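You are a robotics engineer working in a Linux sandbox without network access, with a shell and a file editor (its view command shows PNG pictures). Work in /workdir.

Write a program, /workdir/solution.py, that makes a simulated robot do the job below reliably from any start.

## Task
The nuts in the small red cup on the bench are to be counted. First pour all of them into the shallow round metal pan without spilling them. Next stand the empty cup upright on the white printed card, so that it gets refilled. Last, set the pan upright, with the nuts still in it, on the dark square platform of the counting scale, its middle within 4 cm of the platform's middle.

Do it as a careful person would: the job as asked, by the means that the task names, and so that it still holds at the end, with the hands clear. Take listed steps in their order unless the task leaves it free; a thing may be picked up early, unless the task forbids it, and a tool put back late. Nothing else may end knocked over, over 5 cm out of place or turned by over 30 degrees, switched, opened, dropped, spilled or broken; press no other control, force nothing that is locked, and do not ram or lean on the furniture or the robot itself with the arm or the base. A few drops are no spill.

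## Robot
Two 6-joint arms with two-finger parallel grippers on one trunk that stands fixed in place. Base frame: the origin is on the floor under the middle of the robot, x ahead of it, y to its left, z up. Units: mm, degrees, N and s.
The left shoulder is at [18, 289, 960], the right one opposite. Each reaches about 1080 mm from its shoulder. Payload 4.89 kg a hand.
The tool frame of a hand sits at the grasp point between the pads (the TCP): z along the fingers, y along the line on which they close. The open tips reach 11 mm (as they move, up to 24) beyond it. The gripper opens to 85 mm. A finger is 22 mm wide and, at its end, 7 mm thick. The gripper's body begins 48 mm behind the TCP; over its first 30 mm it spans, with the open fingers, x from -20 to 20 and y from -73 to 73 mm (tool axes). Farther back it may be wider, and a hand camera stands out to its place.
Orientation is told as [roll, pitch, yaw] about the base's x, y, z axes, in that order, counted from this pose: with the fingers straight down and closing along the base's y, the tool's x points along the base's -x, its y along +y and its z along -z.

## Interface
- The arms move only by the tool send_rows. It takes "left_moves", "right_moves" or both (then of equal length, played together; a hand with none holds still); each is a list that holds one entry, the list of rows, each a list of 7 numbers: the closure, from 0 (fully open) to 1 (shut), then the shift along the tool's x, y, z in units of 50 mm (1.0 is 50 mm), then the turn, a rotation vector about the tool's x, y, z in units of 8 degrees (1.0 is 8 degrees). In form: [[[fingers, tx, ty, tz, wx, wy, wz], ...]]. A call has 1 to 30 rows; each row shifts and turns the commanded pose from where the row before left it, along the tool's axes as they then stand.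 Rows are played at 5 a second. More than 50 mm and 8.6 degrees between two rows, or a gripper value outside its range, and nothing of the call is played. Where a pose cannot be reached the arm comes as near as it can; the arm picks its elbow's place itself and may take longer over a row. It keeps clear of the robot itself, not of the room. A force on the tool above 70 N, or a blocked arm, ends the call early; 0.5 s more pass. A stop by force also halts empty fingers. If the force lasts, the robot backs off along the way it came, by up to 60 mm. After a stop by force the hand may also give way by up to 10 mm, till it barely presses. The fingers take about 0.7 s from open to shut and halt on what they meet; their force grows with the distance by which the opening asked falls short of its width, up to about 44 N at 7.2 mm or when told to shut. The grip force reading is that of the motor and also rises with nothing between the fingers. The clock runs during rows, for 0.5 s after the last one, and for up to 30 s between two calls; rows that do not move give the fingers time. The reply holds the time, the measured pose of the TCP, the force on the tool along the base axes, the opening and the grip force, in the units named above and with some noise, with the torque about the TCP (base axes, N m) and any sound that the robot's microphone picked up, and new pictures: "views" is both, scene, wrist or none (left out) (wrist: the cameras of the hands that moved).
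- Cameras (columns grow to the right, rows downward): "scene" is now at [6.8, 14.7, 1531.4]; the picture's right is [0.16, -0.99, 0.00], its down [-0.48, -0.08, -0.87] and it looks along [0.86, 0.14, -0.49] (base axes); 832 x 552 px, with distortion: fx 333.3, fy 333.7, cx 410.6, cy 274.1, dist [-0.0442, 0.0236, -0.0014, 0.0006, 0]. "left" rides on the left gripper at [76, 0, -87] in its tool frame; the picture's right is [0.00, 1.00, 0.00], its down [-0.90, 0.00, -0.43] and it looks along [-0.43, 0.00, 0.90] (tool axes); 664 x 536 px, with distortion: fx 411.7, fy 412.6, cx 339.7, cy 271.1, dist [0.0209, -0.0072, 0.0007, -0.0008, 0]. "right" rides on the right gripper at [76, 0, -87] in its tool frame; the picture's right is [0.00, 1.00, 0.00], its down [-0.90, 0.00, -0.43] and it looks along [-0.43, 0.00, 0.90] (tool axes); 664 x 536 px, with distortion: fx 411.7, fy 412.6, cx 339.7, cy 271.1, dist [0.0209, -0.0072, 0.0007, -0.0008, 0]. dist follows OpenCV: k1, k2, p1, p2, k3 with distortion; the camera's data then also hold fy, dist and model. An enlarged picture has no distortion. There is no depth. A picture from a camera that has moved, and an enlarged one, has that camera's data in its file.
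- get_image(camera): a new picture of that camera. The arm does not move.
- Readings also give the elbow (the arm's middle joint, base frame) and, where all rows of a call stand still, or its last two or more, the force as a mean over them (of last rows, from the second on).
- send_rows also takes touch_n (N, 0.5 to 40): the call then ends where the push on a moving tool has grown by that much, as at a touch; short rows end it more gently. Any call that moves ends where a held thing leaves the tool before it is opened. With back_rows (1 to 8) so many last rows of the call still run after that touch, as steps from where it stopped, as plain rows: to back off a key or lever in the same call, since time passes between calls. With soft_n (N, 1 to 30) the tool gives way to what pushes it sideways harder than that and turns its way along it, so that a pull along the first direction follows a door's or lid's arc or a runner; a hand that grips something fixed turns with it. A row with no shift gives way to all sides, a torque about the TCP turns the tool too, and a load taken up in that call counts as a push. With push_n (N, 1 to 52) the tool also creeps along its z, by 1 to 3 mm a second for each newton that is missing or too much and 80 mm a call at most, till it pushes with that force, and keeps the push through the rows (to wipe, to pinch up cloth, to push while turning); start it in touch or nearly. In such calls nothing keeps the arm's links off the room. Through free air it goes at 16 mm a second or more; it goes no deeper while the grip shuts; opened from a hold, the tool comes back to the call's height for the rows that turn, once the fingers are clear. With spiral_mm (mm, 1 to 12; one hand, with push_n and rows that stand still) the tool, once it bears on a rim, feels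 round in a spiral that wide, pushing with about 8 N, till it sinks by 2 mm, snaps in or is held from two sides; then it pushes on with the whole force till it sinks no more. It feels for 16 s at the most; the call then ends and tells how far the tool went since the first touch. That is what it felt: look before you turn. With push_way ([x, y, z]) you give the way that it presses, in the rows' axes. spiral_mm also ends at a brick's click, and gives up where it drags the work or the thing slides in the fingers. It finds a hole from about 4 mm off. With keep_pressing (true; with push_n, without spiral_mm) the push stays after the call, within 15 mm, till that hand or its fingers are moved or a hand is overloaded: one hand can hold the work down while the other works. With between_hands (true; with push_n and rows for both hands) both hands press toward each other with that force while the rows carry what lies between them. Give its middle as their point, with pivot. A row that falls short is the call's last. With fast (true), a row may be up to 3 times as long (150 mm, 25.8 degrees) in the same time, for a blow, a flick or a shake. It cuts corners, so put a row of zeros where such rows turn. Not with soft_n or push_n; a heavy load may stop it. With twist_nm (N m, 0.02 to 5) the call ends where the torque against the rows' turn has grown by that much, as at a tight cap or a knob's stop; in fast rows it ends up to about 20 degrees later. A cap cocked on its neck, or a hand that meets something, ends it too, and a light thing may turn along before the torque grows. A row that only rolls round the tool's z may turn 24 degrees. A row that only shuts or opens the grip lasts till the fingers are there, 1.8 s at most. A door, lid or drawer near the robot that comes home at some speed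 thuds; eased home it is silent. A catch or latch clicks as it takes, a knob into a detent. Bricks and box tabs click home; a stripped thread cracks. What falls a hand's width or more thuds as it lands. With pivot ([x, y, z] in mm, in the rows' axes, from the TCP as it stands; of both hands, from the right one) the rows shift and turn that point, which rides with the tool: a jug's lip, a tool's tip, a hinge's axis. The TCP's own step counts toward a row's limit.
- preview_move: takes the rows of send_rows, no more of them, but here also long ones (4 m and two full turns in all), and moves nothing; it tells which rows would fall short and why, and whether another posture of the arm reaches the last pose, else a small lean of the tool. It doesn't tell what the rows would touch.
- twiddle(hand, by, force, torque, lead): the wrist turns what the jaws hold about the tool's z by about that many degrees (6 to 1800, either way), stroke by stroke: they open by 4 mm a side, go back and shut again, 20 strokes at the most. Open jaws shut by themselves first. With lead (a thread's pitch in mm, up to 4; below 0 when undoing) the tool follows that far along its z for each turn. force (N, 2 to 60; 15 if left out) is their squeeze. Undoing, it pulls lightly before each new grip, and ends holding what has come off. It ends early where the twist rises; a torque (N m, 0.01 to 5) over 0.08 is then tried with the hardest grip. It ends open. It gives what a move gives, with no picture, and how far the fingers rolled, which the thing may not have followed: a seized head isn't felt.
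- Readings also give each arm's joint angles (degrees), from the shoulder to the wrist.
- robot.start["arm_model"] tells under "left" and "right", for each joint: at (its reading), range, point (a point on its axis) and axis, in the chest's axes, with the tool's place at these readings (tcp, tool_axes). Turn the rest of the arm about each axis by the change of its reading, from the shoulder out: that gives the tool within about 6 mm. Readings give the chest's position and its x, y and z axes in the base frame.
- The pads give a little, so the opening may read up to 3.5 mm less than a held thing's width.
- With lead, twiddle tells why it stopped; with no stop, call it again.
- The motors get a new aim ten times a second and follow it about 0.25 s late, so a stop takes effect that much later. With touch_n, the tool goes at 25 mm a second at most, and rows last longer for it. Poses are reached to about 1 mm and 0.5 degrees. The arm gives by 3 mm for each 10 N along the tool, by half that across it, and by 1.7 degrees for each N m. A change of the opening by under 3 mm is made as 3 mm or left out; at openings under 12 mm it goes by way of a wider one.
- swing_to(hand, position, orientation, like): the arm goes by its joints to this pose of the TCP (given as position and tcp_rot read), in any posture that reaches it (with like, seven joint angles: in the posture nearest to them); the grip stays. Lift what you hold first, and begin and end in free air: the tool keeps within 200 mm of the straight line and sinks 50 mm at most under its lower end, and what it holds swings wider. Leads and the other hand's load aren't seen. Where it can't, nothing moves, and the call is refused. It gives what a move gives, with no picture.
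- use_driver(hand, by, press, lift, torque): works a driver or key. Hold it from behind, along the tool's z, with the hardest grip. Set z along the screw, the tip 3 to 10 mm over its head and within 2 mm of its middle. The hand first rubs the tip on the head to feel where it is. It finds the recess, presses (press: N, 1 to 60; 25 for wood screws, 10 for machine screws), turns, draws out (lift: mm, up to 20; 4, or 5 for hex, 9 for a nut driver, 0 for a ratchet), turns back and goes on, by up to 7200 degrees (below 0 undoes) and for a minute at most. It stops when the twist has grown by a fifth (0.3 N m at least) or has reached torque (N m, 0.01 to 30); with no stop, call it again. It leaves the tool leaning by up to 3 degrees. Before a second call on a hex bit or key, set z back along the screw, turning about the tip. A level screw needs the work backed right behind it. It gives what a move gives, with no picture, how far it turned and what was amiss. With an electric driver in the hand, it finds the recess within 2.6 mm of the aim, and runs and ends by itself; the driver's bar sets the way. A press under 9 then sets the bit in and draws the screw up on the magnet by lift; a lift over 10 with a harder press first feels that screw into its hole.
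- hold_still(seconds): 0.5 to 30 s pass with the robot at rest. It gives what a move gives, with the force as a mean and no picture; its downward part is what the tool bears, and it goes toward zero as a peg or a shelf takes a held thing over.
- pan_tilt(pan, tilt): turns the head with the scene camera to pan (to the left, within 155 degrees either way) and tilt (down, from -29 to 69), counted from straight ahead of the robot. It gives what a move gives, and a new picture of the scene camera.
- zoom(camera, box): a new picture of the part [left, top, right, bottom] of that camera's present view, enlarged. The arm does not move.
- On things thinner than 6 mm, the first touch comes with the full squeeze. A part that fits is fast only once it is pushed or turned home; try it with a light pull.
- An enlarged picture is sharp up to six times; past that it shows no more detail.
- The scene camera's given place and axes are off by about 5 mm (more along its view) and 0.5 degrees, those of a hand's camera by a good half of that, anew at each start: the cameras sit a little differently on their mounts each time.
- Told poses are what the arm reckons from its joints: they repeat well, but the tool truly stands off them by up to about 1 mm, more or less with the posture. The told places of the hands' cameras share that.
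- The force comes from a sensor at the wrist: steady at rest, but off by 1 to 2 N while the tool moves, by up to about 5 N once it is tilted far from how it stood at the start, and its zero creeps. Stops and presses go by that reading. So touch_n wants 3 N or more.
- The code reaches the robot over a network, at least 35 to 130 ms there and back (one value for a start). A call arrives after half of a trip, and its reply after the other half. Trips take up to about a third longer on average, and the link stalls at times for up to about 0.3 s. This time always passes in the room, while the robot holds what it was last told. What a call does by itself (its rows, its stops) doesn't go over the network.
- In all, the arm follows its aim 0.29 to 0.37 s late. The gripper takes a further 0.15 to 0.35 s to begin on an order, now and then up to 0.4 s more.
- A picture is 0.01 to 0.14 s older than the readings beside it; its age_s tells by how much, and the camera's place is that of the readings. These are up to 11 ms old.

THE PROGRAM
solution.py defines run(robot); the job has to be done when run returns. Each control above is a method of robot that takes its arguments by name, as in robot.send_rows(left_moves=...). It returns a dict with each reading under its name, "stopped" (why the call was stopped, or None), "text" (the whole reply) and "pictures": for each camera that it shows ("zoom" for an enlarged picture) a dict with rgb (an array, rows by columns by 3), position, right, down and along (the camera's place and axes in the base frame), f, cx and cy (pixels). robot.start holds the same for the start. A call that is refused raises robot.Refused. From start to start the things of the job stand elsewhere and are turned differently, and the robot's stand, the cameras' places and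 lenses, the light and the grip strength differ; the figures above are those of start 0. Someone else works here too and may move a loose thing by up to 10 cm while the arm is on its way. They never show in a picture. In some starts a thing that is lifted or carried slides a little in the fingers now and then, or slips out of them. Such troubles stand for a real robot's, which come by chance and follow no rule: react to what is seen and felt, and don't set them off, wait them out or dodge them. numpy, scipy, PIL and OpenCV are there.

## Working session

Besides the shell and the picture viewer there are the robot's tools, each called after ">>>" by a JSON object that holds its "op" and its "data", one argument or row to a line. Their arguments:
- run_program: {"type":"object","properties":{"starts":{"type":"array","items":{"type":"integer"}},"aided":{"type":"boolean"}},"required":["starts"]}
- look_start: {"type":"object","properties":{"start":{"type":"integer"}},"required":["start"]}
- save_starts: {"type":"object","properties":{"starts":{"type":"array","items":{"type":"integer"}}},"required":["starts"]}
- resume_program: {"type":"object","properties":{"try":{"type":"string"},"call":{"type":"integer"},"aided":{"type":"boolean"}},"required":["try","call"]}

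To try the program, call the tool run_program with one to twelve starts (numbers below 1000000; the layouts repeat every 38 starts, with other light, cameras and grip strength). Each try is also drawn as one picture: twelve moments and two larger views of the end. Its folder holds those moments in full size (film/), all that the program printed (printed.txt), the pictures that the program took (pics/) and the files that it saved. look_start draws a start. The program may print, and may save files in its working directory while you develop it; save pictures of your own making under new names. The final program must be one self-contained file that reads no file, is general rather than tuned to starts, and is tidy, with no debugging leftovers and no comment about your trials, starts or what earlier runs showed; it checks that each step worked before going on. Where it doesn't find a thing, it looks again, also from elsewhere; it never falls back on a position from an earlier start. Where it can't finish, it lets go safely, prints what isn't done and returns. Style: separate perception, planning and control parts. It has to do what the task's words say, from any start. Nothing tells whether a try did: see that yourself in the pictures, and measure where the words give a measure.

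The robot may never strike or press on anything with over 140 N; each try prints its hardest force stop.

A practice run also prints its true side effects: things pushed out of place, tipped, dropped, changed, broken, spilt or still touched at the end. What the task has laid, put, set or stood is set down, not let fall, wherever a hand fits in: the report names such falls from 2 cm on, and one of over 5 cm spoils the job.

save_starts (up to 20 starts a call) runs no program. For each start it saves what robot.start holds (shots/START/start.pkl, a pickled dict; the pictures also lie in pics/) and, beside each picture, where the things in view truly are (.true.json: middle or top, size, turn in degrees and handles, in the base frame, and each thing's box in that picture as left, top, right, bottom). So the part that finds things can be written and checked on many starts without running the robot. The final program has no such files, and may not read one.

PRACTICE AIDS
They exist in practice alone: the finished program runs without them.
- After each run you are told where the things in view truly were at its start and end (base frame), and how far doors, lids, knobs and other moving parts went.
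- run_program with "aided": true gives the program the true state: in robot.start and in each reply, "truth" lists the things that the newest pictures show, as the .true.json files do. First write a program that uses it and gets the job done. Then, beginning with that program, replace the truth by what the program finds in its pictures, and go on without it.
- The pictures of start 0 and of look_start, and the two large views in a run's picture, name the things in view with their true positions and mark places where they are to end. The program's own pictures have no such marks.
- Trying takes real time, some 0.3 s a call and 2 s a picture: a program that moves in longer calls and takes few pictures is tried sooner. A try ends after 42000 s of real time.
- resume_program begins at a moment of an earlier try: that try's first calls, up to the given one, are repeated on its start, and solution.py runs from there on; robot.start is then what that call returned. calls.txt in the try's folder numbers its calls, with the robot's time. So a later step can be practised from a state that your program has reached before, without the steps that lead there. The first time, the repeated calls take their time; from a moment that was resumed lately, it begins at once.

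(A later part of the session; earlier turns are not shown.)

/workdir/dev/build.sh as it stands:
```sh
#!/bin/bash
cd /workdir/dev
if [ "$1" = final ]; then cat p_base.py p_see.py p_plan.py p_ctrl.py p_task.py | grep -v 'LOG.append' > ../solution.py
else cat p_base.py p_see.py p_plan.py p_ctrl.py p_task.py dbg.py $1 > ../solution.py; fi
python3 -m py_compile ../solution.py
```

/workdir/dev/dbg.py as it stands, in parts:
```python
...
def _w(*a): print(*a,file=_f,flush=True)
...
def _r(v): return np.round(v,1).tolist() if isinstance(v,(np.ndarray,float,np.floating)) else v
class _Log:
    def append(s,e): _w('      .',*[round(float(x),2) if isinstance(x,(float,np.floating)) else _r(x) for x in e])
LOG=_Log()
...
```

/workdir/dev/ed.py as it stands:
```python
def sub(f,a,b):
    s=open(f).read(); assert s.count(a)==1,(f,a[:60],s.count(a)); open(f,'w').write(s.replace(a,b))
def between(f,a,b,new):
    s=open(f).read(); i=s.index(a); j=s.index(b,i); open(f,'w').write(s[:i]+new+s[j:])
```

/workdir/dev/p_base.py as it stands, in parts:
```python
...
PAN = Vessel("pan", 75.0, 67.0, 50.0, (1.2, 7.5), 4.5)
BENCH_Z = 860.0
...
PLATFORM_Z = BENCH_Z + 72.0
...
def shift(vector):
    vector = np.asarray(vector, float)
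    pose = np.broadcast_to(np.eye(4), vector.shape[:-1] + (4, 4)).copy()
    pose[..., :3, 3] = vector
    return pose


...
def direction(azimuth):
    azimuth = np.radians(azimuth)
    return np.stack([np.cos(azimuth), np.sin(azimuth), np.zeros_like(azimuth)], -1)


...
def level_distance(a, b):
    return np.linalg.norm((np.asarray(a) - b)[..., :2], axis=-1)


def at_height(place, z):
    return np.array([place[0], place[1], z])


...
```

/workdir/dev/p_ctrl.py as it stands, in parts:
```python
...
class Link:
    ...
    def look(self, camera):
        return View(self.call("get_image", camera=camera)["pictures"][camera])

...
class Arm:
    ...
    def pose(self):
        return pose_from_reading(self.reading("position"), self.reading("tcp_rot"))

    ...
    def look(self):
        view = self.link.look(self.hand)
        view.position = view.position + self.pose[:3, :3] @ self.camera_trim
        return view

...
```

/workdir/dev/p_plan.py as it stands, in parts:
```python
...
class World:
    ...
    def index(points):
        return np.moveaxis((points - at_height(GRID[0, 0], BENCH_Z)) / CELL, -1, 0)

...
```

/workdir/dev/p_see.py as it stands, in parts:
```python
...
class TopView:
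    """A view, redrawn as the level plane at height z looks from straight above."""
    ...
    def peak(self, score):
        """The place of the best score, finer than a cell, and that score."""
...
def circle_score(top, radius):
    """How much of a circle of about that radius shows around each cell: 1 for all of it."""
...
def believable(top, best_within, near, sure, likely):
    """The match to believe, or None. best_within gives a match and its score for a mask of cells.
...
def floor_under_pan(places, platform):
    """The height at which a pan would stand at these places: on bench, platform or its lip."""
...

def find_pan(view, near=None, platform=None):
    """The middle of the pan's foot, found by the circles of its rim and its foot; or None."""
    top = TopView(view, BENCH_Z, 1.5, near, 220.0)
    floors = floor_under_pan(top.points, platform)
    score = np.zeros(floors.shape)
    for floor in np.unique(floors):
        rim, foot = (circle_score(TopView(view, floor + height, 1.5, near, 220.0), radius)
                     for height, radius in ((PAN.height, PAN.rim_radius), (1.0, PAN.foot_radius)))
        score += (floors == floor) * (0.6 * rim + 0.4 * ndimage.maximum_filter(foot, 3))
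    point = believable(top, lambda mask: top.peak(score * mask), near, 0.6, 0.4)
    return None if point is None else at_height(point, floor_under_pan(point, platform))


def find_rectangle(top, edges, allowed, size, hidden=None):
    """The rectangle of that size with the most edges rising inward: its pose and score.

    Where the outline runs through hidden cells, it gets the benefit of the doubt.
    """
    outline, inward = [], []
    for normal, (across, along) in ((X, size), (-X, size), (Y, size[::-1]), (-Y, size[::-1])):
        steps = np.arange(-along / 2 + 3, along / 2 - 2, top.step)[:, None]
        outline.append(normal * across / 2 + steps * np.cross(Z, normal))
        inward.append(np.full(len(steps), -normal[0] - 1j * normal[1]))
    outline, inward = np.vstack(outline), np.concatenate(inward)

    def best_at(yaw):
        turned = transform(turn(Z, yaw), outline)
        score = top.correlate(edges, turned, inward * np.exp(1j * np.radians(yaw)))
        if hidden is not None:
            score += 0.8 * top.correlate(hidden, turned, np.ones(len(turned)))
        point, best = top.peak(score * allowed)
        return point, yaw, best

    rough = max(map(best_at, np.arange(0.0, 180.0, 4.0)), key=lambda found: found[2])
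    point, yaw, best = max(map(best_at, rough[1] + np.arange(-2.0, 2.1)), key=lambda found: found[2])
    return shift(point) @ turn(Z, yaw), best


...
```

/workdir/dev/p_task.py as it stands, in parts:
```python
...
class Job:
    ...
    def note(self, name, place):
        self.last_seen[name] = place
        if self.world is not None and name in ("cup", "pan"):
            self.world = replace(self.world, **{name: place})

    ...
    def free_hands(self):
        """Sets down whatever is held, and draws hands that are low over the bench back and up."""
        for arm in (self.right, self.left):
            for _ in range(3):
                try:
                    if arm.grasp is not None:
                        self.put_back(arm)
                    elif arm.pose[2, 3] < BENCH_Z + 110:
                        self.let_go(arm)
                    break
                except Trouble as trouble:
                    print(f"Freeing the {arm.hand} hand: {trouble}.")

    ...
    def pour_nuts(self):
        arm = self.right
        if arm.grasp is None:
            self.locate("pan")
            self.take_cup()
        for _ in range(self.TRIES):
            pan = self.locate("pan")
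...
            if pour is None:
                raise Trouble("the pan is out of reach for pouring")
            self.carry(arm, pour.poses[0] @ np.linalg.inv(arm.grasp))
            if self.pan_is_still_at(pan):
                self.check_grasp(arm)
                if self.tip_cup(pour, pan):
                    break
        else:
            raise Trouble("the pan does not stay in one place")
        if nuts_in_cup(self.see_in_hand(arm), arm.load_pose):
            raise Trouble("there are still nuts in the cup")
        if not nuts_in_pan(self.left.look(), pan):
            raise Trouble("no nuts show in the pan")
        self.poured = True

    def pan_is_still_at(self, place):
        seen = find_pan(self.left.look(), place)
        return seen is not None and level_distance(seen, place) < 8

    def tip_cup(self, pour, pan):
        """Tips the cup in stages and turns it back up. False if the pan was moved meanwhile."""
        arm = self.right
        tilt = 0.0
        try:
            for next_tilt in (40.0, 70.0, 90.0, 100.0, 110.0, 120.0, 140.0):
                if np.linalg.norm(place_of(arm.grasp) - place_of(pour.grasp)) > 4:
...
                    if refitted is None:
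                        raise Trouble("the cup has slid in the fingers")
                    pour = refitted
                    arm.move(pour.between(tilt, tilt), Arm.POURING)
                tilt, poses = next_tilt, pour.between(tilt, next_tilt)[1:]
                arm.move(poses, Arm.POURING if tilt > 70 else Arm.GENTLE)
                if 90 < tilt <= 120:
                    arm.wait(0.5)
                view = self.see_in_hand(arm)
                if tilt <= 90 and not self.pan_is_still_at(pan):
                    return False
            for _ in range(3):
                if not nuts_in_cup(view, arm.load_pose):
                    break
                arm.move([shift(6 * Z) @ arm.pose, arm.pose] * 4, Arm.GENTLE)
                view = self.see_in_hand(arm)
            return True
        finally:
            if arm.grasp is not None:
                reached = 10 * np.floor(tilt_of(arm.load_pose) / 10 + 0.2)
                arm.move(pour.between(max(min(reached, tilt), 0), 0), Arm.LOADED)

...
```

```bash
cd /workdir/dev; cat > e8.py <<'E'
from ed import *
between('p_see.py',"def find_pan(","def find_rectangle",'''def pan_scores(view, near, platform):
    """For each cell, how well the circles of a pan's rim and foot fit, were it standing there."""
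    top = TopView(view, BENCH_Z, 1.5, near, 220.0)
    floors = floor_under_pan(top.points, platform)
    score = np.zeros(floors.shape)
    for floor in np.unique(floors):
        rim, foot = (circle_score(TopView(view, floor + height, 1.5, near, 220.0), radius)
                     for height, radius in ((PAN.height, PAN.rim_radius), (1.0, PAN.foot_radius)))
        score += (floors == floor) * (0.6 * rim + 0.4 * ndimage.maximum_filter(foot, 3))
    return top, score


def find_pan(view, near=None, platform=None):
    """The middle of the pan's foot, or None."""
    top, score = pan_scores(view, near, platform)
    point = believable(top, lambda mask: top.peak(score * mask), near, 0.6, 0.4)
    return None if point is None else at_height(point, floor_under_pan(point, platform))


def pan_stands_at(view, foot):
    """Whether the pan still stands on the bench where this camera, from this place, found it."""
    top, score = pan_scores(view, foot, None)
    LOG.append(('still', score[level_distance(top.points, foot) < 4.0].max(), score.max()))
    return score[level_distance(top.points, foot) < 4.0].max() >= max(0.45, 0.86 * score.max())


''')
f='p_task.py'
between(f,"    def pan_is_still_at","    def tip_cup","")
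sub(f,"if self.pan_is_still_at(pan):","if pan_stands_at(self.left.look(), pan):")
sub(f,"not self.pan_is_still_at(pan):","not pan_stands_at(self.left.look(), pan):")
E
python3 e8.py; ./build.sh; sed -n '/# ---- The steps/,$p' p_task.py
```

```text
    # ---- The steps ------------------------------------------------------------------------------

    def plan_cup_grasp(self, world):
        """The best grasp from which the rest of the cup's errand can be done, or None."""
        for tool, grasp in self.pourer.grasps(world):
            if self.poured or self.pourer.pour(world, grasp):
                return tool, grasp
        return None

    def take_cup(self):
        """Grasps the cup from the side, looking again at each stop on the way in, and lifts it."""
        arm = self.right
        arm.set_opening(FULL_OPENING)
        for _ in range(self.TRIES):
            self.bring_within_reach(self.cup_mover, self.pourer.grasps)
            self.bring_within_reach(self.pan_mover, self.plan_cup_grasp)
            plan = self.plan_cup_grasp(self.world)
            tool = plan and self.approach(arm, plan[0])
            if tool is not None:
                break
        else:
            raise Trouble("the cup does not stay in one place")
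        grasp = plan[1]
        arm.move([tool], Arm.GENTLE, touch_n=10)
        seen = held_cup(arm.look(), arm.pose, grasp)
        if seen is None or level_distance(place_of(seen), place_of(grasp)) > 9:
            raise Trouble("the cup is not between the fingers")
        arm.set_opening(0.0)
        if not arm.grips:
            raise Trouble("the fingers did not close on the cup")
        self.lift(arm, grasp)

    def pour_nuts(self):
        arm = self.right
        if arm.grasp is None:
            self.locate("pan")
            self.take_cup()
        for _ in range(self.TRIES):
            pan = self.locate("pan")
            pour = self.pourer.pour(self.world, arm.grasp)
            if pour is None:
                raise Trouble("the pan is out of reach for pouring")
            self.carry(arm, pour.poses[0] @ np.linalg.inv(arm.grasp))
            if pan_stands_at(self.left.look(), pan):
                self.check_grasp(arm)
                if self.tip_cup(pour, pan):
                    break
        else:
            raise Trouble("the pan does not stay in one place")
        if nuts_in_cup(self.see_in_hand(arm), arm.load_pose):
            raise Trouble("there are still nuts in the cup")
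        if not nuts_in_pan(self.left.look(), pan):
            raise Trouble("no nuts show in the pan")
        self.poured = True

    def tip_cup(self, pour, pan):
        """Tips the cup in stages and turns it back up. False if the pan was moved meanwhile."""
        arm = self.right
        tilt = 0.0
        try:
            for next_tilt in (40.0, 70.0, 90.0, 100.0, 110.0, 120.0, 140.0):
                if np.linalg.norm(place_of(arm.grasp) - place_of(pour.grasp)) > 4:
                    refitted = self.pourer.lowest_pour(self.world, pour.cups, arm.grasp)
                    if refitted is None:
                        raise Trouble("the cup has slid in the fingers")
                    pour = refitted
                    arm.move(pour.between(tilt, tilt), Arm.POURING)
                tilt, poses = next_tilt, pour.between(tilt, next_tilt)[1:]
                arm.move(poses, Arm.POURING if tilt > 70 else Arm.GENTLE)
                if 90 < tilt <= 120:
                    arm.wait(0.5)
                view = self.see_in_hand(arm)
                if tilt <= 90 and not pan_stands_at(self.left.look(), pan):
                    return False
            for _ in range(3):
                if not nuts_in_cup(view, arm.load_pose):
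                    break
                arm.move([shift(6 * Z) @ arm.pose, arm.pose] * 4, Arm.GENTLE)
                view = self.see_in_hand(arm)
            return True
        finally:
            if arm.grasp is not None:
                reached = 10 * np.floor(tilt_of(arm.load_pose) / 10 + 0.2)
                arm.move(pour.between(max(min(reached, tilt), 0), 0), Arm.LOADED)

    def stand_cup_on_card(self):
        arm = self.right
        if arm.grasp is None:
            self.travel(arm, self.RIGHT_REST)
            self.locate("cup")
            self.locate("card")
            if self.cup_is_on_card():
                return
            self.travel(self.left, self.LEFT_REST)
            self.take_cup()
        for _ in range(self.TRIES):
            card = self.last_seen["card"]
            pose = self.pourer.standing(self.world, card, arm.grasp, arm.load_pose)
            if pose is None:
                raise Trouble("the hand has no room to stand the cup on the card")
            self.carry(arm, shift(CARRY_HEIGHT * Z) @ pose)
            self.spot("card", self.watch(card))     # unless it shows elsewhere, it is under the hand
            if level_distance(self.last_seen["card"], card) < 15:
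                break
            self.travel(self.left, self.LEFT_REST)
        else:
            raise Trouble("the card does not stay in one place")
        self.set_down(arm, card)
        if not self.cup_is_on_card():
            raise Trouble("the cup does not stand on the card")

    def cup_is_on_card(self, overhang=6.0):
        """Whether either hand's camera shows the cup upright with its foot on the card."""
        room = np.divide(CARD_SIZE, 2) - CUP.foot_radius + overhang
        for look in (self.right.look, partial(self.watch, self.last_seen["card"])):
            view = look()
            cup, card = (self.spot(name, view) for name in ("cup", "card"))
            LOG.append(('oncard', None if cup is None else offsets_in(self.card, cup)))
            if cup is not None and card is not None and np.all(offsets_in(self.card, cup) < room):
                return True
        return False

    def set_pan_on_scale(self):
        if self.left.grasp is not None:
            self.put_back(self.left)
        self.travel(self.right, self.RIGHT_REST)
        self.locate("pan")
        if not self.pan_is_on_platform():
            if self.last_seen["pan"][2] < PLATFORM_Z:
                self.locate("platform")
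            self.transfer(self.pan_mover, self.last_seen["platform"])
            self.locate("pan")
            if not self.pan_is_on_platform():
                raise Trouble("the pan does not stand in the middle of the platform")
        if not nuts_in_pan(self.left.look(), self.last_seen["pan"]):
            raise Trouble("no nuts show in the pan")

    def pan_is_on_platform(self):
        return level_distance(self.last_seen["pan"], self.last_seen["platform"]) < 22

    def finish(self):
        """Sees that the cup has stayed on the card, and takes both hands away."""
        if not self.cup_is_on_card(overhang=15.0):
            self.stand_cup_on_card()
        self.travel(self.right, self.RIGHT_REST)
        self.travel(self.left, self.LEFT_REST)


def run(robot):
    Job(robot).run()
```

```bash
cd /workdir/dev; python3 - <<'E'
from ed import *
sub('p_task.py','elif arm.pose[2, 3] < BENCH_Z + 110:','elif arm.pose[2, 3] < PLATFORM_Z + 80:')
E
cat > fake.py <<'E'

_rng=np.random.default_rng()
def _off(lo=50,hi=100):
    return _rng.uniform(lo,hi)*direction(_rng.uniform(0,360))
def _valid(job,p,room):
    w=job.world; i=np.round(w.index(p)[:2]).astype(int); return w.free[i[0],i[1]]>room
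def _shifted(job,name,room,other=None):
    for _ in range(500):
        p=job.last_seen[name]+_off()
        if _valid(job,p,room) and (other is None or level_distance(p,job.last_seen[other])>130): return p
    return job.last_seen[name]
_sv=Job.survey
def _fsv(self):
    _sv(self)
    p=_shifted(self,'cup',50,'pan'); _w('FAKE cup',_r(p-self.last_seen['cup'])); self.note('cup',p)
    p=_shifted(self,'card',45); _w('FAKE card',_r(p-self.last_seen['card'])); self.card=shift(p-self.last_seen['card'])@self.card; self.note('card',p)
Job.survey=_fsv
_lc=Job.locate; _once=[]
def _flc(self,name):
    r=_lc(self,name)
    if name=='pan' and self.right.grasp is not None and not _once:
        _once.append(1); p=_shifted(self,'pan',80); _w('FAKE pan',_r(p-r)); self.note('pan',p); return p
    return r
Job.locate=_flc
E
./build.sh fake.py
```

```text
(no output)
```

>>> {"op": "run_program", "data": {
  "starts": [3,14,19,24,30],
  "aided": true
}}

```text
start 3: the program ran to its end; ended at 229 s after 146 calls; force stops 0; side effects: none; picture: runs/016_start3/film.png
truly, at the start (base frame, mm): nut cup middle [644.0, -7.0, 898.0], turned -44.0 degrees; soil pan middle [675.0, 245.0, 885.0], turned -5.0 degrees; test card middle [656.0, -314.0, 861.0], turned 167.0 degrees; counting scale pan top top [870.0, 20.0, 932.0], turned -90.0 degrees; label printer print key middle [839.0, 387.0, 910.0], slid to -0.0 (shut 0.0, open 3.0); label printer lid middle [946.0, 430.0, 965.0], turned to -0.0 degrees (shut 0.0, open 100.0); pasted circuit board middle [690.0, 590.0, 868.0], turned -85.0 degrees
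truly, at the end (base frame, mm): nut cup middle [659.0, -309.0, 900.0], turned -70.0 degrees; soil pan middle [865.0, 26.0, 957.0], turned -10.0 degrees; test card middle [656.0, -314.0, 861.0], turned 167.0 degrees; counting scale pan top top [870.0, 20.0, 931.0], turned -90.0 degrees
truly, parts that move: label printer print key slides from 0 (shut) to 3 (open) mm: -0 at the start, -0 to -0 on the way, -0 at the end; label printer lid turns from 0 (shut) to 100 (open) degrees: -0 at the start, -0 to -0 on the way, -0 at the end; counting scale tare key slides from 0 (shut) to 3 (open) mm: -0 at the start, -0 to -0 on the way, -0 at the end; counting scale switch turns from 0 (shut) to 24 (open) degrees: -0 at the start, -0 to -0 on the way, -0 at the end; counting scale pan slides from -1 (shut) to 7 (open) mm: 0 at the start, 0 to 0.5 on the way, 0.5 at the end; reflow oven start key slides from 0 (shut) to 3 (open) mm: -0 at the start, -0 to -0 on the way, -0 at the end; reflow oven profile dial turns from 0 (shut) to 90 (open) degrees: 0 at the start, 0 to 0 on the way, 0 at the end
Trying to pour the nuts into the pan: the pan is out of reach for pouring.
Trying to stand the cup on the card: the cup does not stand on the card.
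Done: the nuts are in the pan, the cup is on the card, the pan is on the scale.

start 14: the program ran to its end; ended at 182 s after 104 calls; force stops 0; side effects: none; picture: runs/016_start14/film.png
truly, at the start (base frame, mm): nut cup middle [695.0, -39.0, 898.0], turned -115.0 degrees; soil pan middle [736.0, 249.0, 885.0], turned 5.0 degrees; test card middle [724.0, -360.0, 861.0], turned 174.0 degrees; counting scale pan top top [920.0, -30.0, 932.0], turned -90.0 degrees
truly, at the end (base frame, mm): nut cup middle [724.0, -362.0, 900.0], turned -130.0 degrees; soil pan middle [916.0, -32.0, 957.0], turned 2.0 degrees; test card middle [724.0, -360.0, 861.0], turned 174.0 degrees; counting scale pan top top [920.0, -30.0, 931.0], turned -90.0 degrees
truly, parts that move: counting scale tare key slides from 0 (shut) to 3 (open) mm: -0 at the start, -0 to -0 on the way, -0 at the end; counting scale switch turns from 0 (shut) to 24 (open) degrees: -0 at the start, -0 to -0 on the way, -0 at the end; label printer print key slides from 0 (shut) to 3 (open) mm: -0 at the start, -0 to -0 on the way, -0 at the end; reflow oven start key slides from 0 (shut) to 3 (open) mm: -0 at the start, -0 to -0 on the way, -0 at the end; label printer lid turns from 0 (shut) to 100 (open) degrees: -0 at the start, -0 to -0 on the way, -0 at the end; counting scale pan slides from -1 (shut) to 7 (open) mm: 0 at the start, 0 to 0.5 on the way, 0.5 at the end
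Done: the nuts are in the pan, the cup is on the card, the pan is on the scale.

start 19: the program ran to its end; ended at 206 s after 130 calls; force stops 0; side effects: none; picture: runs/016_start19/film.png
truly, at the start (base frame, mm): nut cup middle [684.0, 8.0, 898.0], turned 3.0 degrees; soil pan middle [734.0, 197.0, 885.0], turned -92.0 degrees; test card middle [790.0, -249.0, 861.0], turned -163.0 degrees; counting scale pan top top [920.0, -30.0, 932.0], turned -90.0 degrees
truly, at the end (base frame, mm): nut cup middle [794.0, -247.0, 900.0], turned -12.0 degrees; soil pan middle [917.0, -31.0, 957.0], turned -95.0 degrees; test card middle [790.0, -249.0, 861.0], turned -163.0 degrees; counting scale pan top top [920.0, -30.0, 931.0], turned -90.0 degrees
truly, parts that move: counting scale tare key slides from 0 (shut) to 3 (open) mm: -0 at the start, -0 to -0 on the way, -0 at the end; counting scale pan slides from -1 (shut) to 7 (open) mm: 0 at the start, 0 to 0.5 on the way, 0.5 at the end; label printer print key slides from 0 (shut) to 3 (open) mm: -0 at the start, -0 to -0 on the way, -0 at the end; label printer lid turns from 0 (shut) to 100 (open) degrees: -0 at the start, -0 to -0 on the way, -0 at the end; reflow oven start key slides from 0 (shut) to 3 (open) mm: -0 at the start, -0 to -0 on the way, -0 at the end; counting scale switch turns from 0 (shut) to 24 (open) degrees: -0 at the start, -0 to -0 on the way, -0 at the end
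Trying to stand the cup on the card: the cup does not stand on the card.
Done: the nuts are in the pan, the cup is on the card, the pan is on the scale.

start 24: the program ran to its end; ended at 236 s after 133 calls; force stops 0; side effects: none; picture: runs/016_start24/film.png
truly, at the start (base frame, mm): nut cup middle [615.0, 12.0, 898.0], turned 80.0 degrees; soil pan middle [709.0, 169.0, 885.0], turned -3.0 degrees; test card middle [626.0, -312.0, 861.0], turned -103.0 degrees; counting scale pan top top [820.0, -80.0, 932.0], turned -90.0 degrees; counting scale switch middle [693.0, -175.0, 896.0], turned to -0.0 degrees (shut 0.0, open 24.0); counting scale tare key middle [694.0, -130.0, 900.0], slid to -0.0 (shut 0.0, open 3.0)
truly, at the end (base frame, mm): nut cup middle [625.0, -311.0, 900.0], turned 45.0 degrees; soil pan middle [817.0, -76.0, 957.0], turned -5.0 degrees; test card middle [626.0, -312.0, 861.0], turned -103.0 degrees; counting scale pan top top [820.0, -80.0, 931.0], turned -90.0 degrees; counting scale switch middle [693.0, -175.0, 896.0], turned to -0.0 degrees (shut 0.0, open 24.0); counting scale tare key middle [694.0, -130.0, 900.0], slid to -0.0 (shut 0.0, open 3.0); pasted circuit board middle [640.0, 490.0, 868.0], turned -85.0 degrees; parts tray middle [910.0, -350.0, 880.0], turned -88.0 degrees
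truly, parts that move: counting scale switch turns from 0 (shut) to 24 (open) degrees: -0 at the start, -0 to -0 on the way, -0 at the end; counting scale tare key slides from 0 (shut) to 3 (open) mm: -0 at the start, -0 to -0 on the way, -0 at the end; counting scale pan slides from -1 (shut) to 7 (open) mm: 0 at the start, 0 to 0.5 on the way, 0.5 at the end; label printer print key slides from 0 (shut) to 3 (open) mm: -0 at the start, -0 to -0 on the way, -0 at the end; label printer lid turns from 0 (shut) to 100 (open) degrees: -0 at the start, -0 to -0 on the way, -0 at the end; reflow oven start key slides from 0 (shut) to 3 (open) mm: -0 at the start, -0 to -0 on the way, -0 at the end; reflow oven profile dial turns from 0 (shut) to 90 (open) degrees: 0 at the start, 0 to 0 on the way, 0 at the end
Trying to stand the cup on the card: the cup does not stand on the card.
Done: the nuts are in the pan, the cup is on the card, the pan is on the scale.

start 30: the program ran to its end; ended at 228 s after 145 calls; force stops 0; side effects: none; picture: runs/016_start30/film.png
truly, at the start (base frame, mm): nut cup middle [640.0, -16.0, 898.0], turned -115.0 degrees; soil pan middle [728.0, 237.0, 885.0], turned -2.0 degrees; test card middle [752.0, -303.0, 861.0], turned -171.0 degrees; counting scale pan top top [870.0, 20.0, 932.0], turned -90.0 degrees; counting scale switch middle [743.0, -75.0, 896.0], turned to -0.0 degrees (shut 0.0, open 24.0); counting scale tare key middle [744.0, -30.0, 900.0], slid to -0.0 (shut 0.0, open 3.0)
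truly, at the end (base frame, mm): nut cup middle [750.0, -307.0, 900.0], turned -116.0 degrees; soil pan middle [865.0, 25.0, 957.0], turned -2.0 degrees; test card middle [752.0, -302.0, 861.0], turned -171.0 degrees; counting scale pan top top [870.0, 20.0, 931.0], turned -90.0 degrees
truly, parts that move: counting scale switch turns from 0 (shut) to 24 (open) degrees: -0 at the start, -0 to -0 on the way, -0 at the end; counting scale tare key slides from 0 (shut) to 3 (open) mm: -0 at the start, -0 to -0 on the way, -0 at the end; counting scale pan slides from -1 (shut) to 7 (open) mm: 0 at the start, 0 to 0.5 on the way, 0.5 at the end; label printer print key slides from 0 (shut) to 3 (open) mm: -0 at the start, -0 to -0 on the way, -0 at the end; label printer lid turns from 0 (shut) to 100 (open) degrees: -0 at the start, -0 to -0 on the way, -0 at the end; reflow oven start key slides from 0 (shut) to 3 (open) mm: -0 at the start, -0 to -0 on the way, -0 at the end; reflow oven profile dial turns from 0 (shut) to 90 (open) degrees: 0 at the start, 0 to 0 on the way, 0 at the end
Trying to pour the nuts into the pan: the pan is out of reach for pouring.
Trying to stand the cup on the card: the cup does not stand on the card.
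Done: the nuts are in the pan, the cup is on the card, the pan is on the scale.
```

```bash
cd /workdir; ls; ls runs | tail -30; wc -l dev/p_*.py; cat dev/build.sh
```

```text
__pycache__
dev
pics
runs
shots
solution.py
start0
013_start30
013_start31
013_start32
013_start33
013_start34
013_start35
013_start37
014_start38
014_start44
014_start46
014_start50
014_start55
014_start56
014_start58
014_start59
014_start65
014_start74
015_start101
015_start103
015_start112
015_start78
015_start81
015_start89
015_start93
015_start98
016_start14
016_start19
016_start24
016_start3
016_start30
  230 dev/p_base.py
  130 dev/p_ctrl.py
  363 dev/p_plan.py
  485 dev/p_see.py
    8 dev/p_see0.py
  479 dev/p_task.py
 1695 total
#!/bin/bash
cd /workdir/dev
if [ "$1" = final ]; then cat p_base.py p_see.py p_plan.py p_ctrl.py p_task.py | grep -v 'LOG.append' > ../solution.py
else cat p_base.py p_see.py p_plan.py p_ctrl.py p_task.py dbg.py $1 > ../solution.py; fi
python3 -m py_compile ../solution.py
```

```bash
cd /workdir; cat dev/p_task.py
```

```text
# =================================================================================================
# The job
# =================================================================================================

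class Job:
    LEFT_REST = shift([430.0, 430.0, 1250.0]) @ FINGERS_DOWN
    RIGHT_ASIDE = shift([430.0, -430.0, 1250.0]) @ FINGERS_DOWN
    RIGHT_REST = shift([560.0, -440.0, 1130.0]) @ turn(Z, 25) @ side_grasp(30, 0)
    TRIES = 5

    def __init__(self, robot):
        self.link = Link(robot)
        self.left = Arm(self.link, "left", flipped=False, planner_class=PanMover)
        self.right = Arm(self.link, "right", flipped=True, planner_class=PourPlanner)
        self.pourer, self.pan_mover = self.right.planner, self.left.planner
        self.cup_mover = CupMover(self.left.kinematics)
        self.world = self.card = self.platform = None
        self.last_seen = {}     # where each thing's middle was last known to be
        self.bad_headings = []  # from which the left hand could not get hold of its vessel
        self.poured = False

    def run(self):
        steps = [("find the things", self.survey),
                 ("pour the nuts into the pan", self.pour_nuts),
                 ("stand the cup on the card", self.stand_cup_on_card),
                 ("set the pan on the scale", self.set_pan_on_scale),
                 ("leave it all in place, with the hands clear", self.finish)]
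        for number, (name, step) in enumerate(steps):
            if not self.persist(name, step):
                print("Not done:", "; ".join(name for name, _ in steps[number:]))
                return
        print("Done: the nuts are in the pan, the cup is on the card, the pan is on the scale.")

    def persist(self, name, step):
        """Does a step. After any trouble the hands are freed, and it begins anew by looking."""
        for _ in range(self.TRIES):
            try:
                step()
                return True
            except (Trouble, ArithmeticError, LookupError, ValueError, cv2.error) as trouble:
                print(f"Trying to {name}: {trouble}.")
                self.free_hands()
        return False

    # ---- Looking --------------------------------------------------------------------------------

    def survey(self):
        """Finds the four things with the head, measures them with the hands, and maps the rest."""
        self.left.move([self.LEFT_REST], Arm.BRISK)
        if self.right.reading("joint angles")[5] > 0:
            self.right.move([self.RIGHT_ASIDE], Arm.BRISK)
        overview = self.link.look_over_bench()
        self.right.swing(self.RIGHT_REST)
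        rough = {name: self.spot(name, overview) for name in ("cup", "pan", "card", "platform")}
        for name, place in rough.items():
            if place is None:
                self.search(name)

        views = [overview]
        for name, azimuths in (("cup", (-30, -45, -60)), ("platform", (-35, -25, -50)),
                               ("pan", (-60, -45, -30))):
            views.append(self.watch(self.last_seen[name], azimuths))
            if self.spot(name, views[-1]) is None:
                self.search(name)
        if rough["platform"] is not None:
            overview.position += self.last_seen["platform"] - rough["platform"]
        views.append(self.right.look())
        if self.spot("card", views[-1]) is None:
            self.spot("card", overview)

        things = [self.last_seen["cup"] + CUP.surface(), self.last_seen["pan"] + PAN.surface(),
                  transform(self.card, box_corners(CARD_SIZE, 0.0)),
                  transform(self.platform, np.vstack([
                      box_corners(PLATFORM_SIZE, PLATFORM_LIP),
                      box_corners(SCALE_SIZE, SCALE_HEIGHT) + (BENCH_Z - PLATFORM_Z) * Z]))]
        known = [things] + [things + finger_outlines(view, arm.camera) for view, arm in
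                            zip(views[1:], [self.left] * 3 + [self.right])]
        self.world = replace(World.from_relief(*bench_relief(views, known, self.platform)),
                             cup=self.last_seen["cup"], pan=self.last_seen["pan"])

    def spot(self, name, view, anywhere=False):
        """Looks for a thing in the view and notes where it is. Returns its middle, or None."""
        finder = {"cup": find_cup,
                  "pan": partial(find_pan, platform=self.platform),
                  "card": partial(find_card, cup=self.world and self.world.cup),
                  "platform": find_platform}[name]
        found = finder(view, None if anywhere else self.last_seen.get(name))
        if found is None:
            return None
        if name in ("card", "platform"):
            setattr(self, name, found)
            found = place_of(found)
        self.note(name, found)
        return found

    def note(self, name, place):
        self.last_seen[name] = place
        if self.world is not None and name in ("cup", "pan"):
            self.world = replace(self.world, **{name: place})

    def watch(self, target, azimuths=(-60, -70, -50, -40)):
        """Brings the left hand's camera to bear on the target, and takes a picture."""
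        arm = self.left
        pose = viewpoint(arm.kinematics, arm.camera, target, azimuths)
        if np.linalg.norm(place_of(pose) - place_of(arm.pose)) > 30:
            self.travel(arm, pose)
        if arm.grasp is None and arm.width < FULL_OPENING - 10:
            arm.set_opening(FULL_OPENING)
        return arm.look()

    def locate(self, name):
        """Where the thing is now. The left hand ends up watching it."""
        if self.spot(name, self.watch(self.last_seen[name])) is None:
            self.search(name)
            self.spot(name, self.watch(self.last_seen[name]))
        return self.last_seen[name]

    def search(self, name):
        """Looks for a thing from other sides, with the left hand and with the head."""
        self.travel(self.right, self.RIGHT_REST)
        if name in self.last_seen:
            if self.spot(name, self.watch(self.last_seen[name], (-20, -35, -50))) is not None:
                return
        self.travel(self.left, self.LEFT_REST)
        views = chain((self.link.look_over_bench(pan) for pan in (0.0, -20.0, 20.0)),
                      (self.watch(np.array([740.0, y, BENCH_Z]), (-30, -50, -70))
                       for y in (300.0, 50.0, -200.0, -350.0)))
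        if all(self.spot(name, view, anywhere=True) is None for view in views):
            raise Trouble(f"the {name} is nowhere in sight")

    def see_in_hand(self, arm):
        """Measures how the vessel sits in the fingers now. Returns the picture."""
        if arm.width < arm.vessel.grip_widths[0]:
            self.note(arm.vessel.name, at_height(place_of(arm.load_pose), BENCH_Z))
            arm.grasp = None
            raise Trouble(f"the {arm.vessel.name} has slipped out of the fingers")
        view = arm.look()
        seen = (held_pan if arm.vessel is PAN else held_cup)(view, arm.pose, arm.grasp)
        if seen is not None:
            arm.grasp = seen
        return view

    # ---- Moving, with either vessel -------------------------------------------------------------

    def route(self, arm, goal):
        if self.world is None:
            return [goal]
        if arm.grasp is None:
            return arm.planner.route(self.world, arm.pose, goal, hand_spheres(arm.width))
        spheres = loaded_hand(arm.width, arm.vessel, arm.grasp)
        return arm.planner.route(self.world, arm.pose, goal, spheres,
                                 load=place_of(np.linalg.inv(arm.grasp)))

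    def travel(self, arm, goal):
        """Takes the hand, and what it holds, to the goal by a free way."""
        if not arm.is_at(goal):
            arm.move(self.route(arm, goal), Arm.BRISK if arm.grasp is None else Arm.LOADED)

    def approach(self, arm, tool):
        """Goes to the last stop before the grasp, looking for the vessel at each stop.

        Returns the grasping pose as corrected by those looks, or None if the vessel is elsewhere.
        """
        name, stations = arm.vessel.name, arm.planner.stations
        self.travel(arm, stations(tool)[0])
        for number in range(len(stations(tool)) - 1):
            if number:
                arm.move([stations(tool)[number]], Arm.GENTLE, touch_n=10)
            expected = self.last_seen[name]
            seen = self.spot(name, arm.look())
            if seen is None or np.linalg.norm(seen - expected) > 12:
                arm.move(stations(tool)[:1], Arm.GENTLE)
                if seen is None:
                    self.search(name)
                    self.travel(self.left, self.LEFT_REST)
                return None
            tool = shift(seen - expected) @ tool
        return tool

    def lift(self, arm, grasp):
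        """Lifts the vessel that the fingers have closed on, and checks that it came along.

        While the vessel still stands, its height is known, and the camera is trimmed by it.
        """
        arm.grasp = grasp
        self.world = self.world.placing(arm.vessel, None)
        self.see_in_hand(arm)
        arm.trim_camera(grasp[2, 3] - arm.grasp[2, 3])
        arm.grasp = grasp
        arm.move([shift(CARRY_HEIGHT * Z) @ arm.pose], Arm.GENTLE)
        self.check_grasp(arm)

    def check_grasp(self, arm):
        """Measures the grasp, and gives it up if it is no longer a safe one."""
        self.see_in_hand(arm)
        least, greatest = arm.planner.SAFE_GRASP_HEIGHTS
        if not (arm.grips and least < arm.grasp[2, 3] < greatest and tilt_of(arm.load_pose) < 14):
            raise Trouble(f"the {arm.vessel.name} has slid in the fingers")

    def carry(self, arm, pose):
        """Brings the held vessel to the pose. The grasp is checked before the way leads upward."""
        way = self.route(arm, pose @ arm.grasp)
        level = list(takewhile(lambda tool: tool[2, 3] < arm.pose[2, 3] + 10, way))
        if 2 < len(level) < len(way):
            arm.move(level, Arm.LOADED)
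            self.check_grasp(arm)
        self.travel(arm, pose @ arm.grasp)

    def set_down(self, arm, foot):
        """Lowers the vessel, held over that place, till it stands; lets go and draws back."""
        name = arm.vessel.name
        self.see_in_hand(arm)
        pose = arm.planner.landing(self.world, foot, arm.grasp, arm.load_pose)
        dip = arm.vessel.foot_radius * np.sin(np.radians(tilt_of(pose)))
        height = np.clip(arm.load_pose[2, 3] - foot[2], 6.0 + dip, CARRY_HEIGHT)
        arm.move([shift(height * Z) @ pose @ arm.grasp], Arm.GENTLE)
        for _ in range(3):
            arm.lower_onto(foot[2])
            self.see_in_hand(arm)
            if arm.load_pose[2, 3] < foot[2] + dip + 12:
                break
        else:
            arm.move([shift(CARRY_HEIGHT * Z) @ arm.pose], Arm.GENTLE)
            raise Trouble(f"something is in the way under the {name}")
        self.note(name, at_height(place_of(arm.load_pose), foot[2]))
        self.let_go(arm)

    def let_go(self, arm):
        arm.set_opening(arm.planner.OPENING)
        arm.grasp = None
        arm.move(arm.planner.stations(arm.pose)[-2::-1], Arm.GENTLE)

    def put_back(self, arm):
        """Sets the held vessel down on the nearest place that is free for it."""
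        self.see_in_hand(arm)
        here, platform = place_of(arm.load_pose), self.last_seen["platform"]
        if self.poured and arm.vessel is PAN and level_distance(here, platform) < 90:
            places = [platform]
        else:
            other = self.last_seen["cup" if arm.vessel is PAN else "pan"]
            taken = [(other, CUP.rim_radius + PAN.rim_radius + 10)]
            places = free_places(self.world, arm.vessel.rim_radius + 12, taken, here)[:300:2]
        for foot in places:
            if level_distance(foot, here) < 15:
                return self.set_down(arm, at_height(here, foot[2]))
            pose = arm.planner.standing(self.world, foot, arm.grasp, arm.load_pose)
            if pose is not None:
                self.travel(arm, shift(CARRY_HEIGHT * Z) @ pose @ arm.grasp)
                return self.set_down(arm, foot)
        raise Trouble(f"there is no free place for the {arm.vessel.name}")

    def free_hands(self):
        """Sets down whatever is held, and draws hands that are low over the bench back and up."""
        for arm in (self.right, self.left):
            for _ in range(3):
                try:
                    if arm.grasp is not None:
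                        self.put_back(arm)
                    elif arm.pose[2, 3] < PLATFORM_Z + 80:
                        self.let_go(arm)
                    break
                except Trouble as trouble:
                    print(f"Freeing the {arm.hand} hand: {trouble}.")

    # ---- Taking a vessel elsewhere, with the left hand ------------------------------------------

    def transfer(self, mover, goal):
        arm = self.left
        arm.planner = mover
        heading = self.take_from_above(goal)
        self.carry(arm, shift(goal + CARRY_HEIGHT * Z) @ turn(Z, heading))
        self.set_down(arm, goal)

    def plan_transfer(self, goal):
        for pick, heading, grasp in self.left.planner.transfers(self.world, goal):
            tried = np.array(self.bad_headings[-2:])
            if np.all(angle_between(heading_of(pick @ np.linalg.inv(grasp)), tried) > 35):
                return pick, heading, grasp
        raise Trouble(f"the left hand has no room to take the {self.left.vessel.name} there")

    def take_from_above(self, goal):
        """Grasps the vessel and lifts it a little. Returns its heading for the goal."""
        arm, name = self.left, self.left.vessel.name
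        for _ in range(self.TRIES):
            tool, heading, grasp = self.plan_transfer(goal)
            arm.set_opening(arm.planner.OPENING)
            tool = self.approach(arm, tool)
            if tool is not None:
                break
        else:
            raise Trouble(f"the {name} does not stay in one place")

        standing = tool @ np.linalg.inv(grasp)
        self.bad_headings.append(heading_of(standing))
        arm.move([tool @ shift(-50 * Z)], Arm.GENTLE)
        if arm.follow([tool], Arm.POURING, touch_n=6):
            arm.move([arm.pose @ shift(-4 * Z)], Arm.POURING)
        for _ in range(2):
            if np.linalg.norm(place_of(arm.pose) - place_of(tool)) > 11:
                break
            arm.set_opening(0.0)
            if arm.grips:
                self.bad_headings.pop()
                self.lift(arm, np.linalg.inv(standing) @ arm.pose)
                return heading
            arm.set_opening(arm.planner.OPENING)
            arm.move([arm.pose @ shift(-8 * Z)], Arm.POURING)
        raise Trouble(f"the fingers did not get hold of the {name}")

    def bring_within_reach(self, mover, serves):
        """Moves a vessel to a free place near by, unless the world serves as it is."""
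        if serves(self.world):
            return
        vessel = mover.VESSEL
        other = self.world.pan if vessel is CUP else self.world.cup
        taken = [(other, PAN.rim_radius + CUP.rim_radius + 60),
                 (self.last_seen["card"], vessel.rim_radius + 130)]
        toward = 0.75 * self.world.foot_of(vessel) + 0.25 * self.right.kinematics.base
        for foot in free_places(self.world, vessel.rim_radius + 25, taken, toward)[:120:3]:
            if serves(self.world.placing(vessel, foot)) and mover.transfers(self.world, foot):
                self.travel(self.right, self.RIGHT_REST)
                self.transfer(mover, foot)
                self.locate(vessel.name)
                self.watch(self.last_seen["pan"])
                return
        raise Trouble(f"there is no place for the {vessel.name} within the right hand's reach")

    # ---- The steps ------------------------------------------------------------------------------

    def plan_cup_grasp(self, world):
        """The best grasp from which the rest of the cup's errand can be done, or None."""
        for tool, grasp in self.pourer.grasps(world):
            if self.poured or self.pourer.pour(world, grasp):
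                return tool, grasp
        return None

    def take_cup(self):
        """Grasps the cup from the side, looking again at each stop on the way in, and lifts it."""
        arm = self.right
        arm.set_opening(FULL_OPENING)
        for _ in range(self.TRIES):
            self.bring_within_reach(self.cup_mover, self.pourer.grasps)
            self.bring_within_reach(self.pan_mover, self.plan_cup_grasp)
            plan = self.plan_cup_grasp(self.world)
            tool = plan and self.approach(arm, plan[0])
            if tool is not None:
                break
        else:
            raise Trouble("the cup does not stay in one place")
        grasp = plan[1]
        arm.move([tool], Arm.GENTLE, touch_n=10)
        seen = held_cup(arm.look(), arm.pose, grasp)
        if seen is None or level_distance(place_of(seen), place_of(grasp)) > 9:
            raise Trouble("the cup is not between the fingers")
        arm.set_opening(0.0)
        if not arm.grips:
            raise Trouble("the fingers did not close on the cup")
        self.lift(arm, grasp)

    def pour_nuts(self):
        arm = self.right
        if arm.grasp is None:
            self.locate("pan")
            self.take_cup()
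        for _ in range(self.TRIES):
            pan = self.locate("pan")
            pour = self.pourer.pour(self.world, arm.grasp)
            if pour is None:
                raise Trouble("the pan is out of reach for pouring")
            self.carry(arm, pour.poses[0] @ np.linalg.inv(arm.grasp))
            if pan_stands_at(self.left.look(), pan):
                self.check_grasp(arm)
                if self.tip_cup(pour, pan):
                    break
        else:
            raise Trouble("the pan does not stay in one place")
        if nuts_in_cup(self.see_in_hand(arm), arm.load_pose):
            raise Trouble("there are still nuts in the cup")
        if not nuts_in_pan(self.left.look(), pan):
            raise Trouble("no nuts show in the pan")
        self.poured = True

    def tip_cup(self, pour, pan):
        """Tips the cup in stages and turns it back up. False if the pan was moved meanwhile."""
        arm = self.right
        tilt = 0.0
        try:
            for next_tilt in (40.0, 70.0, 90.0, 100.0, 110.0, 120.0, 140.0):
                if np.linalg.norm(place_of(arm.grasp) - place_of(pour.grasp)) > 4:
                    refitted = self.pourer.lowest_pour(self.world, pour.cups, arm.grasp)
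                    if refitted is None:
                        raise Trouble("the cup has slid in the fingers")
                    pour = refitted
                    arm.move(pour.between(tilt, tilt), Arm.POURING)
                tilt, poses = next_tilt, pour.between(tilt, next_tilt)[1:]
                arm.move(poses, Arm.POURING if tilt > 70 else Arm.GENTLE)
                if 90 < tilt <= 120:
                    arm.wait(0.5)
                view = self.see_in_hand(arm)
                if tilt <= 90 and not pan_stands_at(self.left.look(), pan):
                    return False
            for _ in range(3):
                if not nuts_in_cup(view, arm.load_pose):
                    break
                arm.move([shift(6 * Z) @ arm.pose, arm.pose] * 4, Arm.GENTLE)
                view = self.see_in_hand(arm)
            return True
        finally:
            if arm.grasp is not None:
                reached = 10 * np.floor(tilt_of(arm.load_pose) / 10 + 0.2)
                arm.move(pour.between(max(min(reached, tilt), 0), 0), Arm.LOADED)

    def stand_cup_on_card(self):
        arm = self.right
        if arm.grasp is None:
            self.travel(arm, self.RIGHT_REST)
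            self.locate("cup")
            self.locate("card")
            if self.cup_is_on_card():
                return
            self.travel(self.left, self.LEFT_REST)
            self.take_cup()
        for _ in range(self.TRIES):
            card = self.last_seen["card"]
            pose = self.pourer.standing(self.world, card, arm.grasp, arm.load_pose)
            if pose is None:
                raise Trouble("the hand has no room to stand the cup on the card")
            self.carry(arm, shift(CARRY_HEIGHT * Z) @ pose)
            self.spot("card", self.watch(card))     # unless it shows elsewhere, it is under the hand
            if level_distance(self.last_seen["card"], card) < 15:
                break
            self.travel(self.left, self.LEFT_REST)
        else:
            raise Trouble("the card does not stay in one place")
        self.set_down(arm, card)
        if not self.cup_is_on_card():
            raise Trouble("the cup does not stand on the card")

    def cup_is_on_card(self, overhang=6.0):
        """Whether either hand's camera shows the cup upright with its foot on the card."""
        room = np.divide(CARD_SIZE, 2) - CUP.foot_radius + overhang
        for look in (self.right.look, partial(self.watch, self.last_seen["card"])):
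            view = look()
            cup, card = (self.spot(name, view) for name in ("cup", "card"))
            LOG.append(('oncard', None if cup is None else offsets_in(self.card, cup)))
            if cup is not None and card is not None and np.all(offsets_in(self.card, cup) < room):
                return True
        return False

    def set_pan_on_scale(self):
        if self.left.grasp is not None:
            self.put_back(self.left)
        self.travel(self.right, self.RIGHT_REST)
        self.locate("pan")
        if not self.pan_is_on_platform():
            if self.last_seen["pan"][2] < PLATFORM_Z:
                self.locate("platform")
            self.transfer(self.pan_mover, self.last_seen["platform"])
            self.locate("pan")
            if not self.pan_is_on_platform():
                raise Trouble("the pan does not stand in the middle of the platform")
        if not nuts_in_pan(self.left.look(), self.last_seen["pan"]):
            raise Trouble("no nuts show in the pan")

    def pan_is_on_platform(self):
        return level_distance(self.last_seen["pan"], self.last_seen["platform"]) < 22

    def finish(self):
        """Sees that the cup has stayed on the card, and takes both hands away."""
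        if not self.cup_is_on_card(overhang=15.0):
            self.stand_cup_on_card()
        self.travel(self.right, self.RIGHT_REST)
        self.travel(self.left, self.LEFT_REST)


def run(robot):
    Job(robot).run()
```

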